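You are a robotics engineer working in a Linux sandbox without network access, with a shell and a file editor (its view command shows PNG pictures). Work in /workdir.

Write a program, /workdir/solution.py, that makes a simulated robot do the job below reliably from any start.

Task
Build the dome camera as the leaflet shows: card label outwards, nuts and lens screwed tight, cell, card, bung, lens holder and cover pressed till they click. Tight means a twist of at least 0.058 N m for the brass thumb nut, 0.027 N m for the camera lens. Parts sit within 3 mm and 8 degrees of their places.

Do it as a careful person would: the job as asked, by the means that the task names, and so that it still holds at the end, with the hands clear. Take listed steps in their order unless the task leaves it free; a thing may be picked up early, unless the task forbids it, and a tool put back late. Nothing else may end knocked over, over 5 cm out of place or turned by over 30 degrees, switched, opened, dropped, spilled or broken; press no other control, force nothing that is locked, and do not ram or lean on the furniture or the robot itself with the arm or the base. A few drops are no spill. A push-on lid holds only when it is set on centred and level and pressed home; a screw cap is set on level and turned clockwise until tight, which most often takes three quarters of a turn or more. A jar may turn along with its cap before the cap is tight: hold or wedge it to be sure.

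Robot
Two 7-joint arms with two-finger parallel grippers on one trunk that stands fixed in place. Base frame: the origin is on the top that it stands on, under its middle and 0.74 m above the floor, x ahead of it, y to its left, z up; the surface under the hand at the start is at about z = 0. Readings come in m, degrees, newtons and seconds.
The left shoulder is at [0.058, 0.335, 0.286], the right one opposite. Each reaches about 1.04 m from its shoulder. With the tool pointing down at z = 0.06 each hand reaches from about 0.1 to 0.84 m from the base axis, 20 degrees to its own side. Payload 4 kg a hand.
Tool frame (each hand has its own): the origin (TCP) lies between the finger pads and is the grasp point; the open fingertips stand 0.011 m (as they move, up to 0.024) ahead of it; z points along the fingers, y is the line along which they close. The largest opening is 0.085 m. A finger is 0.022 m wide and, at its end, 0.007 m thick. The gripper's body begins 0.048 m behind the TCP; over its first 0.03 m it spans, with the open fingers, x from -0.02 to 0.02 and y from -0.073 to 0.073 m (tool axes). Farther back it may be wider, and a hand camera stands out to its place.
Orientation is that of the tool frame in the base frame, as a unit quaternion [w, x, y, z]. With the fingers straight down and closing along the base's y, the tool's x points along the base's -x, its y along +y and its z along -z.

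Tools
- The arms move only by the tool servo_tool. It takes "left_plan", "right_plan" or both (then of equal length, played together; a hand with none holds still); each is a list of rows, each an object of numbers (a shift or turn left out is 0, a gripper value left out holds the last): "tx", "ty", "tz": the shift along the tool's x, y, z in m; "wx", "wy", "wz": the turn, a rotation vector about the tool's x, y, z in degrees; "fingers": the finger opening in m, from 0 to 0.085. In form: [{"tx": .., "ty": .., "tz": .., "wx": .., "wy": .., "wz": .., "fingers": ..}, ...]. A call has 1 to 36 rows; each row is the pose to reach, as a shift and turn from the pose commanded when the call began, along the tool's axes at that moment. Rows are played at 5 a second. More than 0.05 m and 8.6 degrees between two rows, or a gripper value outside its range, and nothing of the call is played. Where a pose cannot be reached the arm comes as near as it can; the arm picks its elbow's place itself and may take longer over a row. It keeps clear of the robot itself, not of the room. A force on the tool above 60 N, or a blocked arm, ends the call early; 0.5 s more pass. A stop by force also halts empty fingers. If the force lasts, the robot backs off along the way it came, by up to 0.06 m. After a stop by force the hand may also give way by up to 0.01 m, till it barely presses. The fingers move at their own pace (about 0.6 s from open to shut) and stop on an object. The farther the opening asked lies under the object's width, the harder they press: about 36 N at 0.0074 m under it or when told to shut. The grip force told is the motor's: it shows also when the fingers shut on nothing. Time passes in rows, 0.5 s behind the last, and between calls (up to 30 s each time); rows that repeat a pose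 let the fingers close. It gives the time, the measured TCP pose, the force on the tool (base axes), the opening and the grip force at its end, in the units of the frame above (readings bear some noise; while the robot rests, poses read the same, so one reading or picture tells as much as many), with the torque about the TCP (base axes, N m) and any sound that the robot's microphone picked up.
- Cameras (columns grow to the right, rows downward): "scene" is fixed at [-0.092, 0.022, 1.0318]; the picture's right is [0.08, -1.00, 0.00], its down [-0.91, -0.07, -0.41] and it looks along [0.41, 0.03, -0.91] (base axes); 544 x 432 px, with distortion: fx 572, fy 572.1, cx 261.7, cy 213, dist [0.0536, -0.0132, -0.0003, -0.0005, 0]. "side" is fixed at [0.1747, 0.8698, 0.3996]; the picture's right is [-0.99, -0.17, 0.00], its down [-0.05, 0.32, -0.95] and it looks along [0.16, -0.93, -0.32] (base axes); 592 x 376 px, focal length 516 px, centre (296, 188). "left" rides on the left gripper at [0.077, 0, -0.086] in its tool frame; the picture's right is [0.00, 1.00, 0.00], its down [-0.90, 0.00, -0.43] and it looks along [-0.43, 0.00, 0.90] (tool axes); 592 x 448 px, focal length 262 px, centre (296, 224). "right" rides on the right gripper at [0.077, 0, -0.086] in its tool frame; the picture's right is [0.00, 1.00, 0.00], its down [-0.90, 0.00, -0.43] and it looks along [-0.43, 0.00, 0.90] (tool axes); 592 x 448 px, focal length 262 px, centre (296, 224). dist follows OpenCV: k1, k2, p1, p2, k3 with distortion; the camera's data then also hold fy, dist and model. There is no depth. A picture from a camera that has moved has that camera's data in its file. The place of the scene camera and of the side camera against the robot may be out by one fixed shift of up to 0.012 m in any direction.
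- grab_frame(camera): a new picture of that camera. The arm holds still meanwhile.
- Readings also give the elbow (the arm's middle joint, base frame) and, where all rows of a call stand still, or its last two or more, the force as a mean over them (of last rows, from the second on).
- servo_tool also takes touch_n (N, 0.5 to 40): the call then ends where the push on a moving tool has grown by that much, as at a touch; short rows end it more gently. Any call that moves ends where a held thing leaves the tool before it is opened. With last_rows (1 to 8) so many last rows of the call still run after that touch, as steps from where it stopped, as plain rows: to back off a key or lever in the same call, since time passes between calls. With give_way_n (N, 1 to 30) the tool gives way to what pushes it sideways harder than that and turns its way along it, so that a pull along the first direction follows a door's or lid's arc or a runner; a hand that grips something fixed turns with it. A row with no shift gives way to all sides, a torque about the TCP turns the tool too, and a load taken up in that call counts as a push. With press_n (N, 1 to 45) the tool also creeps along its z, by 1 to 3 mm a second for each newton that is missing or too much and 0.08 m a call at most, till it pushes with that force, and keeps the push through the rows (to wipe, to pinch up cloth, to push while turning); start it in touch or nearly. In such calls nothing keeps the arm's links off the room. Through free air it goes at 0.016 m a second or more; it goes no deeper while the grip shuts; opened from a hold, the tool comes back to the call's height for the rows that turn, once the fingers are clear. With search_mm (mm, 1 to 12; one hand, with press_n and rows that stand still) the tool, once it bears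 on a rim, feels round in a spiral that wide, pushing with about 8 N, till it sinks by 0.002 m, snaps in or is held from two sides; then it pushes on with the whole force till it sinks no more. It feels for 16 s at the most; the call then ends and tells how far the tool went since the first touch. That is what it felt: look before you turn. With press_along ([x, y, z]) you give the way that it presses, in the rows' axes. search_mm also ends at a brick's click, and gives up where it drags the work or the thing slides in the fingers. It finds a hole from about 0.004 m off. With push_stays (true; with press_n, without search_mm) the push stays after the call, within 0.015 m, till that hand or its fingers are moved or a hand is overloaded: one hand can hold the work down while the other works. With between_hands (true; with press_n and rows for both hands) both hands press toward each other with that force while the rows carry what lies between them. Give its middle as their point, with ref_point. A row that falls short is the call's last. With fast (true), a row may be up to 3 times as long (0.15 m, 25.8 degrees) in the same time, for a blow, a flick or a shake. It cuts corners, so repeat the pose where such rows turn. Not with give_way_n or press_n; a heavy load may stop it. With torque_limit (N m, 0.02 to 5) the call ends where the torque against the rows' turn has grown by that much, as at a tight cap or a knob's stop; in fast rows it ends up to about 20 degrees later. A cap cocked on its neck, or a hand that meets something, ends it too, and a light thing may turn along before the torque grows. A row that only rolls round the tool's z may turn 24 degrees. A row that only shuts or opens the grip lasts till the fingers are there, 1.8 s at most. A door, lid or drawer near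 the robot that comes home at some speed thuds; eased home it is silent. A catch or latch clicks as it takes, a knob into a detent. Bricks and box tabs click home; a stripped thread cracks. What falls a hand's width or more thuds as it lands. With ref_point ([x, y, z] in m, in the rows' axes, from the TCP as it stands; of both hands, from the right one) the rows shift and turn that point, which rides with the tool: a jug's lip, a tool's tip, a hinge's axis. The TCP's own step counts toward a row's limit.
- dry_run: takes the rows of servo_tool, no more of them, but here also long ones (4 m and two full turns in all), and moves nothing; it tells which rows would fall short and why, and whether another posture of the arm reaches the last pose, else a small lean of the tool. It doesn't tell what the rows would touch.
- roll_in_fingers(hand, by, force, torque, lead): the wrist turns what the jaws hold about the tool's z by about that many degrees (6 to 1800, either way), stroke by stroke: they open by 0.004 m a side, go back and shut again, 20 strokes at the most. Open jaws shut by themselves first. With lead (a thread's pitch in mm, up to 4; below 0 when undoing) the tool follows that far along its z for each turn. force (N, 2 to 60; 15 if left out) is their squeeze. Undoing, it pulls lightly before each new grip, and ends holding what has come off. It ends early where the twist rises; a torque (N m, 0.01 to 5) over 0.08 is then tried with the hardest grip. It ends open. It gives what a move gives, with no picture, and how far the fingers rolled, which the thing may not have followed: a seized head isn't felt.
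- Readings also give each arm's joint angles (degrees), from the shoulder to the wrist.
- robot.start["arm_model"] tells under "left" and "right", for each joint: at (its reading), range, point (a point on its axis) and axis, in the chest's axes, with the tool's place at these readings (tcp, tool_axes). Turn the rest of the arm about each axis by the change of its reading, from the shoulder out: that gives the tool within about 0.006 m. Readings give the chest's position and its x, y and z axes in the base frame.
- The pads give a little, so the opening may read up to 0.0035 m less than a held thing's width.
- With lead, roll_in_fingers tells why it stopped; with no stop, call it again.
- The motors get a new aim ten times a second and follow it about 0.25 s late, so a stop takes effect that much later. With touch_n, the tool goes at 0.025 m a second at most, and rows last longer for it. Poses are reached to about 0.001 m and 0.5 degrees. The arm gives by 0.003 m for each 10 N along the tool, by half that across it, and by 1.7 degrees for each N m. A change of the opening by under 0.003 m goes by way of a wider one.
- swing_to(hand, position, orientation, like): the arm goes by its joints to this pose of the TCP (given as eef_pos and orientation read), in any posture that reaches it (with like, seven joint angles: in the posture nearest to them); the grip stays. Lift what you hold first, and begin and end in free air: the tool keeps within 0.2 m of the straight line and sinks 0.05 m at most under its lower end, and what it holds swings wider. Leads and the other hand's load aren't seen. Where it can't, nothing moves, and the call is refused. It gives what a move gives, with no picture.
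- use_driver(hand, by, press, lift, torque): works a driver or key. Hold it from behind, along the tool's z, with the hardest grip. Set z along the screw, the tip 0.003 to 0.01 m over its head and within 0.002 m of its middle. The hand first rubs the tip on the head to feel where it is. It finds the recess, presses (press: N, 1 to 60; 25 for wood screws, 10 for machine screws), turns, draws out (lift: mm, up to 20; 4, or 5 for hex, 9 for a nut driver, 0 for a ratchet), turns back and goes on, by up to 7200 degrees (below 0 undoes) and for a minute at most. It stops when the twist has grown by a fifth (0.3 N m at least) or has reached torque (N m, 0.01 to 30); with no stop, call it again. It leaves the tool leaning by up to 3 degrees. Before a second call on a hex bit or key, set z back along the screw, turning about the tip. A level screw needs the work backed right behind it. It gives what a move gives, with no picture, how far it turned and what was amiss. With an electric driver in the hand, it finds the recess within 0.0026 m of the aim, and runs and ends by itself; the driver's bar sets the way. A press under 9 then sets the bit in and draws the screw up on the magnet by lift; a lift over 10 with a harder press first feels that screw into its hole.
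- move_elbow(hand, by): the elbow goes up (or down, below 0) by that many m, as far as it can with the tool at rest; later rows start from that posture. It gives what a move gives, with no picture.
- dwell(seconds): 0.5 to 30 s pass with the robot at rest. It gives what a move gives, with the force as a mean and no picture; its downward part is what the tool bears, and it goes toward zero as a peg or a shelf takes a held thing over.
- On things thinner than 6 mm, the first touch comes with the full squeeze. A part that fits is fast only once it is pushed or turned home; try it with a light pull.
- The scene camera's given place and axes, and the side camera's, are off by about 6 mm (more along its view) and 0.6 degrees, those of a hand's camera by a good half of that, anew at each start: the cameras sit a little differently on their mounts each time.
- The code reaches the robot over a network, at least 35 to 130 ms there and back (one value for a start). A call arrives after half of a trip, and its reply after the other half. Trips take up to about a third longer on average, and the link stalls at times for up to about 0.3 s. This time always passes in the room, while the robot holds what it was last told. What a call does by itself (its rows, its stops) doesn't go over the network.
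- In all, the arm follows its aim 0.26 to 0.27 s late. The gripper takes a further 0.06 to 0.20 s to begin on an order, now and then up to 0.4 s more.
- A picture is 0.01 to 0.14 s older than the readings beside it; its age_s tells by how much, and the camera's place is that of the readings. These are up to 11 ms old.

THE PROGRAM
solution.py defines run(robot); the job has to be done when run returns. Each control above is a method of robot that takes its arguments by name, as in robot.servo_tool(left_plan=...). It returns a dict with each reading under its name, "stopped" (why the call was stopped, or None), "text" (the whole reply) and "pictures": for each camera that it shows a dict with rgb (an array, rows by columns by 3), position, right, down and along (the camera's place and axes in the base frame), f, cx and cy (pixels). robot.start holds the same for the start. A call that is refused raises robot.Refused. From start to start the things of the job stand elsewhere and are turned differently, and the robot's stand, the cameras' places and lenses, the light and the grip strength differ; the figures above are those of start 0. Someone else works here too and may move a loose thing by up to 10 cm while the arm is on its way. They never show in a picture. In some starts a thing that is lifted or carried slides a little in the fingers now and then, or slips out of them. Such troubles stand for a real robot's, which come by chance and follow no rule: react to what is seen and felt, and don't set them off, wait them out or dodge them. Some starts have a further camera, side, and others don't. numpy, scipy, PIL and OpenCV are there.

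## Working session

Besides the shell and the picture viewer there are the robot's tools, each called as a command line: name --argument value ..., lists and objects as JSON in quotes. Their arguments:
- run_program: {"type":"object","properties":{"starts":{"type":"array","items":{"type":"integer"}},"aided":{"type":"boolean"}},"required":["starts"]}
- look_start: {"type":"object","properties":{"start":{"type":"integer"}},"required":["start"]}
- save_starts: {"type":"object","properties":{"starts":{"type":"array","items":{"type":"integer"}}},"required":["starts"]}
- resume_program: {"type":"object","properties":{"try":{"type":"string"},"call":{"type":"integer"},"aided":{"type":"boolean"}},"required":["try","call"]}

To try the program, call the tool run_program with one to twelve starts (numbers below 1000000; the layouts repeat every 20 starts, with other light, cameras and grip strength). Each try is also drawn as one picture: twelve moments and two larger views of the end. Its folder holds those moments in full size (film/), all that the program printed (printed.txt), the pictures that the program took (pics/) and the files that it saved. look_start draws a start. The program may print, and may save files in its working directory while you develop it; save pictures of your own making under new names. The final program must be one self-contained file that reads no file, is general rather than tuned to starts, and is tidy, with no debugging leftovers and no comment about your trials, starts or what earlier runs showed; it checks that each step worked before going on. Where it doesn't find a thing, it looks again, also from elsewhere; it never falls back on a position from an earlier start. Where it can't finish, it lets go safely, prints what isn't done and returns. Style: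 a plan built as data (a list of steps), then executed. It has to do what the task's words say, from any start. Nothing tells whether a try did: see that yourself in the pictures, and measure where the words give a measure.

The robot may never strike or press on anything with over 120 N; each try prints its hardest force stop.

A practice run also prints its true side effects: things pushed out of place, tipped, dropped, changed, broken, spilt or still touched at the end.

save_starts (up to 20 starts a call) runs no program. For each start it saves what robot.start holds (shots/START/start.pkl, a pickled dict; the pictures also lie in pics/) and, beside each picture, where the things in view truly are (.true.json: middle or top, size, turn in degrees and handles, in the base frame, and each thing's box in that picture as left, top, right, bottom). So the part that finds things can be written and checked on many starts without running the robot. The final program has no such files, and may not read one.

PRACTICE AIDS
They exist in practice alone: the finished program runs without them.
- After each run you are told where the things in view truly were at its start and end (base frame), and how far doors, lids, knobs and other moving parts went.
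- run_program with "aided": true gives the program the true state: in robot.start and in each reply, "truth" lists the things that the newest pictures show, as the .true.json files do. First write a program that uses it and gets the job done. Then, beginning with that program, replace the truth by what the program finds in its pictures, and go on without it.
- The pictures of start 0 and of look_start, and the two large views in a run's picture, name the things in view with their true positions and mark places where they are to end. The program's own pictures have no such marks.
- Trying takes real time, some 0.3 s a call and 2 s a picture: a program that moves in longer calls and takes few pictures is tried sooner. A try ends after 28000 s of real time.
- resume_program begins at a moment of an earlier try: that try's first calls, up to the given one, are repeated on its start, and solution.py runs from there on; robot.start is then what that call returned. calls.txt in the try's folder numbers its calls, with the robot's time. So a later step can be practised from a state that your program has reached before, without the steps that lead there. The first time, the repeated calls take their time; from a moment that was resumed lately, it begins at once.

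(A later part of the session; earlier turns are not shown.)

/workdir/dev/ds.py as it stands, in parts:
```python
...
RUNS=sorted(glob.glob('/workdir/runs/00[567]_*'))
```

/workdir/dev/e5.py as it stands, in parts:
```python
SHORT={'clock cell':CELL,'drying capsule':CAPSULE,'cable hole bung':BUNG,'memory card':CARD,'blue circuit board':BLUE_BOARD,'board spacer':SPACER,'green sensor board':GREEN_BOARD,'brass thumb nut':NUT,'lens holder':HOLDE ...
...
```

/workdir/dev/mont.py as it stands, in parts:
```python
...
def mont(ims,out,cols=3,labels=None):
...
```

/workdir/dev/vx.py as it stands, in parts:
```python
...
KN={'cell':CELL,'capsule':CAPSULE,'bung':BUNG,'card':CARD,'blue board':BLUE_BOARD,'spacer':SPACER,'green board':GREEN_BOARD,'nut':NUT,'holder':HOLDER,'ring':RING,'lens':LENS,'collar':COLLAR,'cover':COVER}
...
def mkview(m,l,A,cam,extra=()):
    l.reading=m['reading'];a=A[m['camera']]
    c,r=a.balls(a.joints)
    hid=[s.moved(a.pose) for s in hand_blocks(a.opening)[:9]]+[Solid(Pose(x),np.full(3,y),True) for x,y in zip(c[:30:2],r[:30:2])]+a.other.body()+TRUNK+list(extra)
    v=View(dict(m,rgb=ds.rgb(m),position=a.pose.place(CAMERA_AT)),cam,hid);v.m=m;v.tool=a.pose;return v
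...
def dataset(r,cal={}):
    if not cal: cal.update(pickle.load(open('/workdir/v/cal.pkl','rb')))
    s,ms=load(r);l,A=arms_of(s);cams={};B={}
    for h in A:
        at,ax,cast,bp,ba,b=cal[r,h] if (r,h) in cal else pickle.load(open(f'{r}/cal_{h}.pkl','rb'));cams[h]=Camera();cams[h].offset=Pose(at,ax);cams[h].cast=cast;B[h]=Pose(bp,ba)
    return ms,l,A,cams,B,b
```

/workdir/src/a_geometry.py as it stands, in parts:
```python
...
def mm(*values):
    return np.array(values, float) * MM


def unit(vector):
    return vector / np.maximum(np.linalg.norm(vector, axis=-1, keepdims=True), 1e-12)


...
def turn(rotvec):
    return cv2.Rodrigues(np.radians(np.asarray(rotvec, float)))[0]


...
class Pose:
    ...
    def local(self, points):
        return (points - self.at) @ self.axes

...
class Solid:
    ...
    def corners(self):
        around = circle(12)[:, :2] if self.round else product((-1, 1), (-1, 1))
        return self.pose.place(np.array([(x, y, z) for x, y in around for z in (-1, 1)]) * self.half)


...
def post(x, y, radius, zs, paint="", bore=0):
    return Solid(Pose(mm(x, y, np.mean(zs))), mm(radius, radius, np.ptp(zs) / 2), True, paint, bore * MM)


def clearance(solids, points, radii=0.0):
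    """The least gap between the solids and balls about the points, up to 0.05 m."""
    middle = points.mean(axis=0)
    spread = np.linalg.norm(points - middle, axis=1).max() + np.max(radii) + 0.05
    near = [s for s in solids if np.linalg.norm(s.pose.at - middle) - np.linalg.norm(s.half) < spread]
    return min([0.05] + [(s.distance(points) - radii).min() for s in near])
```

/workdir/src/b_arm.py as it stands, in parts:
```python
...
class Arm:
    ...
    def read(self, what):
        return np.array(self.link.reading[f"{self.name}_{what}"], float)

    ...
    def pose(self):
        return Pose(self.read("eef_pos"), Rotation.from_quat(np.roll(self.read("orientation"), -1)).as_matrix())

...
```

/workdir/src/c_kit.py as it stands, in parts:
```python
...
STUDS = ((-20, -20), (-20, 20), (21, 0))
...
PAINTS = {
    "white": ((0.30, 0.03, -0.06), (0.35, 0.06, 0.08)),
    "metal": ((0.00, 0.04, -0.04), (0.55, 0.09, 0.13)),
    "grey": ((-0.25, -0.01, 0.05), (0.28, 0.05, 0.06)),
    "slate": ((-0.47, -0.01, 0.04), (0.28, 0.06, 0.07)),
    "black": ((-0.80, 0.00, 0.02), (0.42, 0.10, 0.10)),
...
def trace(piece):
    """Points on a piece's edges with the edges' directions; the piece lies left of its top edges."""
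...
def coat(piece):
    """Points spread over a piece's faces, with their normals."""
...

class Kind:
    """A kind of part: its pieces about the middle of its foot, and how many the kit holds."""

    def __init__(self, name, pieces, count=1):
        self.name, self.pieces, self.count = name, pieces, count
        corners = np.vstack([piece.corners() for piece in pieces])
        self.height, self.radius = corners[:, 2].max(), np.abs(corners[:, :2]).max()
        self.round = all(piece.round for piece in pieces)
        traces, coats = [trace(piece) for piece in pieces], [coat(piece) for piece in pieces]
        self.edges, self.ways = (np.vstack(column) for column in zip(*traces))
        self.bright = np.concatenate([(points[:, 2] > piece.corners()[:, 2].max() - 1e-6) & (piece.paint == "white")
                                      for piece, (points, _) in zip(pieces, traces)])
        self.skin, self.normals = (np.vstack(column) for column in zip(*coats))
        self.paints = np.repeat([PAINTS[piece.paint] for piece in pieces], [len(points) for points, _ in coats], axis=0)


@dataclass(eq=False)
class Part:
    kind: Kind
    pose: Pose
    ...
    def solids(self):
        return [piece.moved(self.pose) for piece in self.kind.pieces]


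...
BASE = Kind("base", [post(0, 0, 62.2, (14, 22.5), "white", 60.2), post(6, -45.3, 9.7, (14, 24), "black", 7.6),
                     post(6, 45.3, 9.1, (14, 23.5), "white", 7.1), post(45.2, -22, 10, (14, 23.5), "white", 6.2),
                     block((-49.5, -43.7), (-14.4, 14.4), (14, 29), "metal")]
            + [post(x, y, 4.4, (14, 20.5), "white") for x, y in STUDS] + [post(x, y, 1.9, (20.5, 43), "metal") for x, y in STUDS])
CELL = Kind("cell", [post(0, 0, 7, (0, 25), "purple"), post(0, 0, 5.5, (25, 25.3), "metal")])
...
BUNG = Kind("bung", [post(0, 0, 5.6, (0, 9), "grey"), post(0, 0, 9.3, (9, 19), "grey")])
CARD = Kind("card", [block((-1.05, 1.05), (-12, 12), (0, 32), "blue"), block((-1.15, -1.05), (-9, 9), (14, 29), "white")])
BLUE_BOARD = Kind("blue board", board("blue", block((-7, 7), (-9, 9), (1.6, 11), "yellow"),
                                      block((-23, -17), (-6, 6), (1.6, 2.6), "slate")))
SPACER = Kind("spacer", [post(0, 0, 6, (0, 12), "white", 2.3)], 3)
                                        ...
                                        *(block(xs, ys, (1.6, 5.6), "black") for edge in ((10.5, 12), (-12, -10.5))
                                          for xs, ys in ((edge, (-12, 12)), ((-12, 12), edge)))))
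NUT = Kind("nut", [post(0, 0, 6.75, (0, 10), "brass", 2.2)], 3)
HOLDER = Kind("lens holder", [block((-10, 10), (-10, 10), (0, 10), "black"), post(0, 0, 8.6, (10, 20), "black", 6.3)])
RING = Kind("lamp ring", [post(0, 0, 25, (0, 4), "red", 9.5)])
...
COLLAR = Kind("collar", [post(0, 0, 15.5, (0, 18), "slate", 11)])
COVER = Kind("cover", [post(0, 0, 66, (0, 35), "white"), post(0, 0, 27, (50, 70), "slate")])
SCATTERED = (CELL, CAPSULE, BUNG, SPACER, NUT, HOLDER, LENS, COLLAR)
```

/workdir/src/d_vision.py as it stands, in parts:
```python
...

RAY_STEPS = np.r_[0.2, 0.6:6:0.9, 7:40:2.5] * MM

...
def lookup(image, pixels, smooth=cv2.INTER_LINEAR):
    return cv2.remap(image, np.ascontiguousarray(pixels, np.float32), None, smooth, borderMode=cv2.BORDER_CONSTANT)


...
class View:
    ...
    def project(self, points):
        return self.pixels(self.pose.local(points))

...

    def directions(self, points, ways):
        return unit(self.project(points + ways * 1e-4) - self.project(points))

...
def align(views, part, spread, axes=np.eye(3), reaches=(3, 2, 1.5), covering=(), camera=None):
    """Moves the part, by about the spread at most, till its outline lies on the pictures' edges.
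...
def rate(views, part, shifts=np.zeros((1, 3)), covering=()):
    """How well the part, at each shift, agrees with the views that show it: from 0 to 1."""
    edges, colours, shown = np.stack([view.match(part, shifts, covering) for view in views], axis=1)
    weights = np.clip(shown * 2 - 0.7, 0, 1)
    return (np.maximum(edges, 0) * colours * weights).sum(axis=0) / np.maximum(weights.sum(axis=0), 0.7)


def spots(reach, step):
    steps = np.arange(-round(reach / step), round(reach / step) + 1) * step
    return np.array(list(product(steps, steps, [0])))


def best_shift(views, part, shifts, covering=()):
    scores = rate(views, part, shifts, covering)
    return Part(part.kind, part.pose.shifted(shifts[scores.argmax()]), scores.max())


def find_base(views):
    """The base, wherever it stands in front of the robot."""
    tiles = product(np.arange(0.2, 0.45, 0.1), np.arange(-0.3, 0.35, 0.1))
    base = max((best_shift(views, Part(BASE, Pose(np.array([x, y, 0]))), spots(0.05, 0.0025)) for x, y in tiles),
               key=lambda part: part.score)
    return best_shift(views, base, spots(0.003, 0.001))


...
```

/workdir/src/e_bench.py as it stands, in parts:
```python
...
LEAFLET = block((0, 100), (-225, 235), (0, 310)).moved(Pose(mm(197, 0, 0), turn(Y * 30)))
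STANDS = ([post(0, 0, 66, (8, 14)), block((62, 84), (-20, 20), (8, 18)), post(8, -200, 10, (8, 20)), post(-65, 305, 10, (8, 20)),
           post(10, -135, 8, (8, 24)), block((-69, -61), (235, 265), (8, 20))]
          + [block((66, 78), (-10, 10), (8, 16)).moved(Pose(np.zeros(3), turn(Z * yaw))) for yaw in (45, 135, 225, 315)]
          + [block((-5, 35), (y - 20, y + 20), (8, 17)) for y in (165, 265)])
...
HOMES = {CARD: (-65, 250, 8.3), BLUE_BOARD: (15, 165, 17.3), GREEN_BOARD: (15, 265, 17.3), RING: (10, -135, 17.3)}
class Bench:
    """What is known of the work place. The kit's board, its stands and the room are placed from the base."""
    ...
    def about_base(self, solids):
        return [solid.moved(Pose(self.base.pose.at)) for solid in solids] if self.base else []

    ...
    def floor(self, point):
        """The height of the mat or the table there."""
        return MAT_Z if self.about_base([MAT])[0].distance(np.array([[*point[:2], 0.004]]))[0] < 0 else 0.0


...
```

View /workdir/v/a.png

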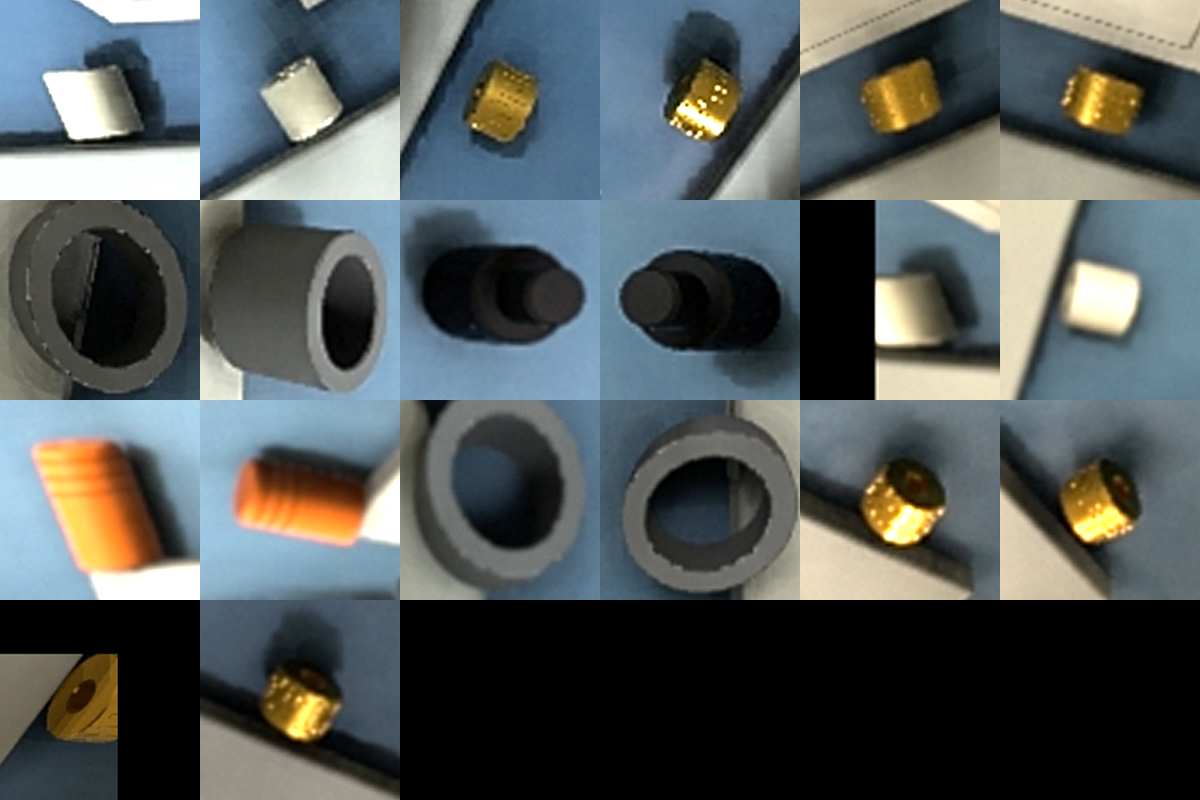

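```bash
cd /workdir && python - <<'E'
p='src/c_kit.py';s=open(p).read()
a=s.index('class Kind:');b=s.index('@dataclass(eq=False)\nclass Part')
s=s[:a]+'''class Kind:
    """A kind of part: its pieces about the middle of its foot, and how many the kit holds.

    The bulk has no edges that a picture shows. The look repeats after a turn by the period; 0 means round.
    """

    def __init__(self, name, pieces, count=1, period=0, bulk=()):
        self.name, self.pieces, self.count, self.period, self.bulk = name, pieces, count, period, list(bulk)
        self.corners = np.vstack([piece.corners() for piece in pieces + self.bulk])
        self.height, self.radius = self.corners[:, 2].max(), np.abs(self.corners[:, :2]).max()
        traces, coats = [trace(piece) for piece in pieces], [coat(piece) for piece in pieces]
        self.edges, self.ways = (np.vstack(column) for column in zip(*traces))
        self.bright = np.concatenate([(points[:, 2] > piece.corners()[:, 2].max() - 1e-6) & (piece.paint == "white")
                                      for piece, (points, _) in zip(pieces, traces)])
        self.skin, self.normals = (np.vstack(column) for column in zip(*coats))
        self.paints = np.repeat([PAINTS[piece.paint] for piece in pieces], [len(points) for points, _ in coats], axis=0)


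'''+s[b:]
s=s.replace("for piece in self.kind.pieces]\n","for piece in self.kind.pieces + self.kind.bulk]\n")
s=s.replace('''"metal") for x, y in STUDS])''','''"metal") for x, y in STUDS],
            period=360)''')
s=s.replace('''(14, 29), "white")])''','''(14, 29), "white")],
            period=360)''')
s=s.replace('''(1.6, 2.6), "slate")))''','''(1.6, 2.6), "slate")), period=360)''')
s=s.replace('''((-12, 12), edge)))))''','''((-12, 12), edge)))), period=360)''')
s=s.replace('''post(0, 0, 8.6, (10, 20), "black", 6.3)])''','''post(0, 0, 8.6, (10, 20), "black", 6.3)],
              period=90)''')
s=s.replace('''[post(0, 0, 66, (0, 35), "white"), post(0, 0, 27, (50, 70), "slate")])''','''[post(0, 0, 66, (0, 29), "white"), post(0, 0, 27.5, (47, 48), "slate")],
             bulk=[post(0, 0, 60, (29, 40)), post(0, 0, 44, (40, 46)), post(0, 0, 27.5, (46, 90))])''')
open(p,'w').write(s)
E
cat > dev/t7.py <<'E'
from vx import *
def blobs(view):
    tones=np.clip(view.tones*15,0,255).astype(np.uint8)
    odd=np.linalg.norm(tones.astype(np.float32)-cv2.medianBlur(tones,41),axis=2)/15
    odd=cv2.GaussianBlur(np.minimum(odd,2)*view.free,(0,0),3.5)
    peaks=(odd==cv2.dilate(odd,np.ones((15,15))))&(odd>0.45)&(cv2.erode(view.free,np.ones((7,7)))>0)
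    px=np.argwhere(peaks)[:,::-1];rays=np.c_[(px-view.centre)/view.focus,np.ones(len(px))]@view.pose.axes.T
    t=(0.012-view.pose.at[2])/np.minimum(rays[:,2],-1e-3);P=view.pose.at+rays*t[:,None];ok=np.linalg.norm(P-view.pose.at,axis=1)<.34
    return P[ok],odd[peaks][ok],odd
res=[];ims=[]
for r in RUNS[:10]:
    ms,l,A,cams,B,b=dataset(r);bench=Bench();bench.base=Part(BASE,Pose(b));T={}
    for m in ms:
        for t in m['truth']:
            if KN.get(SHORT.get(t['name'])) in SCATTERED and m['tag']=='survey': T[t['name'],tuple(np.round(t['centre'],2))]=t
    n=0
    for m in ms:
        if m['tag']!='survey': continue
        v=mkview(m,l,A,cams[m['camera']],bench.about_base([LEAFLET]));P,s,odd=blobs(v);n+=len(P)
        if len(ims)<4 and r.endswith('t0'): ims.append(cv2.cvtColor(np.clip(odd*170,0,255).astype(np.uint8),cv2.COLOR_GRAY2BGR))
        for t in m['truth']:
            if KN.get(SHORT.get(t['name'])) not in SCATTERED: continue
            c=np.array(t['centre']);u=v.project(c)
            if np.linalg.norm(c-v.pose.at)<.32 and lookup(cv2.erode(v.free,np.ones((21,21))),u[None,None])[0,0]>.9:
                d=np.linalg.norm((P-c)[:,:2],axis=1);res.append((SHORT[t['name']],d.min()*1e3,s[d.argmin()]))
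    print(r[-7:],n,end='; ')
for k in sorted({x[0] for x in res}):
    a=np.array([x[1:] for x in res if x[0]==k]);print(k,len(a),'dist',np.percentile(a[:,0],[50,90,100]).round(1),'str',np.percentile(a[:,1],[0,10,50]).round(2))
mont(ims,'/workdir/v/a.png',2)
E
cd dev; python t7.py
```

```text
start13 246; _start6 267; _start0 259; start10 270; start12 251; start16 110; start17 285; start19 247; _start3 247; _start7 253; bung 5 dist [ 8.3 14.2 16.8] str [1.94 1.95 1.99]
capsule 11 dist [4.  7.2 7.8] str [1.95 1.97 1.99]
cell 10 dist [ 2.9 10.6 12.3] str [1.95 1.95 1.97]
collar 13 dist [ 9.6 12.8 13. ] str [1.83 1.84 1.97]
holder 7 dist [4.6 8.3 9.2] str [1.98 1.99 2.  ]
lens 13 dist [ 5.9 11.7 15.3] str [1.84 1.87 1.96]
nut 23 dist [2.6 5.  5.8] str [1.92 1.95 1.98]
spacer 26 dist [5.4 7.5 8.7] str [1.55 1.63 1.8 ]
```

```bash
cd /workdir && python - <<'E'
p='src/d_vision.py';s=open(p).read()
s=s.replace('''    def directions(self, points, ways):''','''    def shows(self, points):
        return (lookup(self.free, self.project(points)[None])[0] > 0.99) & (self.pose.local(points)[:, 2] > 0.02)

    def blobs(self):
        """Where small things stand out from their ground, taken to be at a small part's height."""
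        tones = np.clip(self.tones * 15, 0, 255).astype(np.uint8)
        odd = np.linalg.norm(tones.astype(np.float32) - cv2.medianBlur(tones, 51), axis=2) / 15
        odd = cv2.GaussianBlur(np.log1p(odd) * self.free, (0, 0), 4)
        pixels = np.argwhere((odd == cv2.dilate(odd, np.ones((17, 17)))) & (odd > 0.6))[:, ::-1]
        rays = unit(np.c_[(pixels - self.centre) / self.focus, np.ones(len(pixels))] @ self.pose.axes.T)
        ranges = (0.012 - self.pose.at[2]) / np.minimum(rays[:, 2], -1e-3)
        return (self.pose.at + rays * ranges[:, None])[ranges < SIGHT]

    def has_paint(self, kind, point):
        """Whether the kind's main paint shows near the point."""
        mean, spread = np.median(kind.paints, axis=0)
        colours = lookup(self.colours, self.project(point + spots(0.012, 0.002))[None])[0]
        return np.mean(np.sum(((colours - mean) / spread) ** 2, axis=1) < 6) > 0.08

    def directions(self, points, ways):''')
s=s.replace('''RAY_STEPS =''','''SIGHT = 0.33
RAY_STEPS =''')
s=s.replace('''def find_base(views):''','''def stances(kind, odd):
    """The ways in which a part may rest: upright, or else upside down, leaning or lying."""
    spins = [turn(Z * yaw) for yaw in range(0, kind.period or 1, 15)]
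    if not odd:
        return spins
    return ([spin @ turn(X * 180) for spin in spins]
            + [turn(Z * yaw) @ turn(Y * 25) @ turn(-Z * yaw) @ spin for yaw in range(0, 360, 45) for spin in spins[::2]]
            + [turn(Z * yaw) @ turn(Y * 90) for yaw in range(0, 360, 15)])


def resting(kind, axes, point, floor):
    """The part with its middle over the point and its lowest corner on the floor."""
    foot = point - axes[:, 2] * kind.height / 2
    return Part(kind, Pose(np.r_[foot[:2], floor - (kind.corners @ axes[2]).min()], axes))


def fit(views, guesses, reach):
    """The guess that agrees best with the views, once it is shifted by up to the reach and trimmed."""
    rough = sorted((best_shift(views, guess, spots(reach, 0.0017)) for guess in guesses), key=lambda part: -part.score)
    trimmed = [align(views, part, (1.5, 1.5, 0, 0, 0, 6 * bool(part.kind.period or part.pose.tilt > 5)), reaches=(2.5, 1.5))
               for part in rough[:3] if part.score > 0.6 * rough[0].score > 0.04]
    return max([rated(views, part) for part in trimmed] + rough[:1], key=lambda part: part.score)


def find_base(views):''')
s=s.replace('''def spots(reach, step):''','''def rated(views, part, covering=()):
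    return Part(part.kind, part.pose, rate(views, part, covering=covering)[0])


def spots(reach, step):''')
open(p,'w').write(s)
E
cat > dev/t7.py <<'E'
from vx import *
import sys
res=[]
for r in RUNS[int(sys.argv[1]):10:2]:
    ms,l,A,cams,B,b=dataset(r);bench=Bench();bench.base=Part(BASE,Pose(b));T={}
    for m in ms:
        for t in m['truth']:
            if KN.get(SHORT.get(t['name'])) in SCATTERED and m['tag']=='survey': T[t['name'],tuple(np.round(t['centre'],2))]=t
    vs=[mkview(m,l,A,cams[m['camera']],bench.about_base([LEAFLET])) for m in ms if m['tag'] in('survey',)];t0=time.time()
    known=bench.about_base(STANDS)+[s for k,h in HOMES.items() for s in Part(k,Pose(b+mm(*h))).solids()]
    H=[];n=0
    for v in vs:
        for P in v.blobs():
            if clearance(known,P[None])<.004 or not(-.33<(P-b)[0]<.26 and abs((P-b)[1])<.47): continue
            if any(np.linalg.norm((h.middle-P)[:2])<h.kind.radius+.01 and h.score>.4 for h in H): continue
            n+=1;ws=sorted([w for w in vs if w.shows(P[None])[0] and np.linalg.norm(w.pose.at-P)<SIGHT],key=lambda w:np.linalg.norm(w.pose.at-P))[:2] or [v]
            ks=[k for k in SCATTERED if v.has_paint(k,P)];fl=bench.floor(P)
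            if not ks: continue
            best=max((fit(ws,[resting(k,ax,P,fl) for ax in stances(k,False)],.014) for k in ks),key=lambda p:p.score)
            if .06<best.score<.4: best=max([best]+[fit(ws,[resting(k,ax,P,fl) for ax in stances(k,True)],.012) for k in ks],key=lambda p:p.score)
            near=[h for h in H if np.linalg.norm((h.middle-best.middle)[:2])<.015]
            if all(h.score<best.score for h in near): H=[h for h in H if h not in near]+[best]
    print(r[-7:],n,'%.0fs'%(time.time()-t0),end=' ')
    for t in T.values():
        k=KN[SHORT[t['name']]];c=np.array(t['centre']);h=min(H,key=lambda h:np.linalg.norm(h.middle-c));d=np.linalg.norm(h.middle-c);vis=any(w.shows(c[None])[0] and np.linalg.norm(w.pose.at-c)<SIGHT for w in vs)
        if d<.012: H.remove(h);print('%s%s %.2f'%(k.name[-3:],'' if h.kind is k and abs(h.pose.tilt-t['tilt'])<15 else '(%s t%d/%d)'%(h.kind.name[-4:],h.pose.tilt,t['tilt']),h.score),end=' ')
        elif vis: print(k.name[-3:],'MISSED',end=' ')
    print('| false',[(h.kind.name[-4:],int(h.pose.tilt),round(float(h.score),2),((h.middle-b)[:2]*1e3).astype(int).tolist()) for h in sorted(H,key=lambda h:-h.score)[:3]],flush=True)
E
cd dev; (python t7.py 0 & python t7.py 1; wait)
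```

```text
_start6 106 115s ule 0.66 cer 0.68 cer 0.61 lar 0.61 ung 0.76 nut 0.69 nut 0.72 ens 0.78 | false [('acer', 90, 0.53, [70, -346]), ('lens', 90, 0.51, [67, -363]), ('acer', 90, 0.49, [-31, 155])]
start13 87 116s ule 0.51 cer 0.59 cer 0.68 cer 0.57 lar 0.57 ell MISSED ung 0.41 nut 0.64 der 0.49 ens 0.77 | false [('acer', 90, 0.55, [-17, -197]), ('acer', 90, 0.5, [-29, 272]), ('acer', 90, 0.49, [-29, 253])]
_start0 98 121s ule 0.60 cer 0.69 cer 0.47 cer 0.45 lar 0.52 ell 0.57 ung 0.43 nut 0.53 der 0.52 ens 0.50 | false [('acer', 90, 0.55, [-29, 174]), ('acer', 90, 0.55, [-30, 253]), ('acer', 90, 0.51, [-30, 275])]
start10 114 127s ule 0.54 cer 0.55 cer 0.62 cer 0.68 lar 0.67 ell 0.63 ung 0.48 nut 0.69 nut 0.58 der 0.48 ens 0.46 | false [('acer', 90, 0.51, [-30, 164]), ('acer', 90, 0.51, [-29, 274]), ('acer', 90, 0.51, [-29, 253])]
start16 47 48s cer 0.67 cer 0.73 ell 0.66 nut 0.68 nut 0.48 nut 0.60 ens 0.37 | false [('acer', 90, 0.53, [73, -348]), ('lens', 90, 0.52, [124, -269]), ('lens', 90, 0.47, [69, -364])]
start12 88 97s ule 0.73 cer 0.50 cer 0.71 cer 0.63 lar 0.60 ell 0.65 ung 0.55 nut 0.70 nut 0.56 nut 0.57 der 0.42 ens 0.77 | false [('acer', 90, 0.5, [-29, -125]), ('acer', 90, 0.5, [-18, 260]), ('acer', 90, 0.46, [157, -272])]
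start19 95 126s ule 0.49 cer 0.58 cer 0.55 cer 0.44 lar 0.59 ell(acer t0/0) 0.56 nut 0.57 nut 0.55 nut 0.60 der 0.45 ens 0.45 | false [('acer', 90, 0.52, [-30, 252]), ('acer', 90, 0.51, [-30, 162]), ('acer', 90, 0.5, [-29, 274])]
start17 127 150s ule(sule t25/90) 0.48 cer 0.63 cer 0.63 lar 0.53 ell 0.67 ung MISSED nut 0.51 nut 0.62 nut 0.59 der 0.54 ens 0.69 | false [('acer', 90, 0.52, [70, -346]), ('acer', 90, 0.51, [-30, 275]), ('lens', 90, 0.51, [122, -268])]
_start7 96 127s ule 0.58 cer 0.57 cer 0.74 lar 0.72 ell 0.63 ung 0.41 nut 0.55 nut(nut t25/90) 0.49 nut 0.54 der 0.39 ens 0.76 | false [('acer', 90, 0.49, [-30, -125]), ('acer', 90, 0.49, [-29, 274]), ('lens', 90, 0.48, [115, -313])]
Still running in the background as job /tmp/bash_jobs.1000/980d01be6b20 (pid 3352).
```

```bash
cd /workdir/dev && cat > t6.py <<'E'
from vx import *
ims=[]
for r in RUNS[:10]:
    ms,l,A,cams,B,b=dataset(r);tr=[t for m in ms for t in (m['truth'] or []) if 'leaflet' in t['name']]
    vs=[mkview(m,l,A,cams[m['camera']]) for m in ms if m['tag'] in('survey','calib') or m['tag'].startswith('close')]
    sc=np.zeros((40,12));n=0
    for v in vs:
        ys=np.arange(-.18,.18,.01)
        for i in range(40):
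            for j in range(12):
                P=b+np.c_[np.full(len(ys),.195+i*.001),ys,np.full(len(ys),j*.001)];px=v.project(P);x,y=v.directions(P,np.tile(Y,(len(ys),1))).T
                g=np.linalg.norm(lookup(v.tones,(px+np.c_[-y,x]*.7)[None])[0]-lookup(v.tones,(px-np.c_[-y,x]*.7)[None])[0],axis=1)
                sc[i,j]+=(g*v.shows(P)*(np.linalg.norm(P-v.pose.at,axis=1)<.3)).sum()
    i,j=np.unravel_index(sc.argmax(),sc.shape);print(r[-7:],195+i,j,[(np.array(t['centre'])-b).round(3).tolist()+t['size']+[t['yaw']] for t in tr[:1]],flush=True)
E
python t6.py; cat /tmp/bash_jobs.1000/980d01be6b20/stdout | tail -1 | cut -c1-200
```

```text
start13 208 6 []
_start6 208 5 []
_start0 202 7 []
start10 207 7 []
start12 206 6 []
start16 208 5 []
start17 213 5 [[0.31, -0.004, 0.133, 0.42, 0.193, 0.265, -89.0]]
start19 214 0 []
_start3 208 5 []
_start7 211 11 []
_start3 94 95s ule 0.74 cer 0.57 cer 0.58 cer 0.70 lar 0.66 ell MISSED ung 0.53 nut 0.48 nut 0.41 nut(nut t25/90) 0.49 der 0.54 ens 0.71 | false [('acer', 90, 0.52, [-29, 253]), ('acer', 90, 0.48, [-3
```

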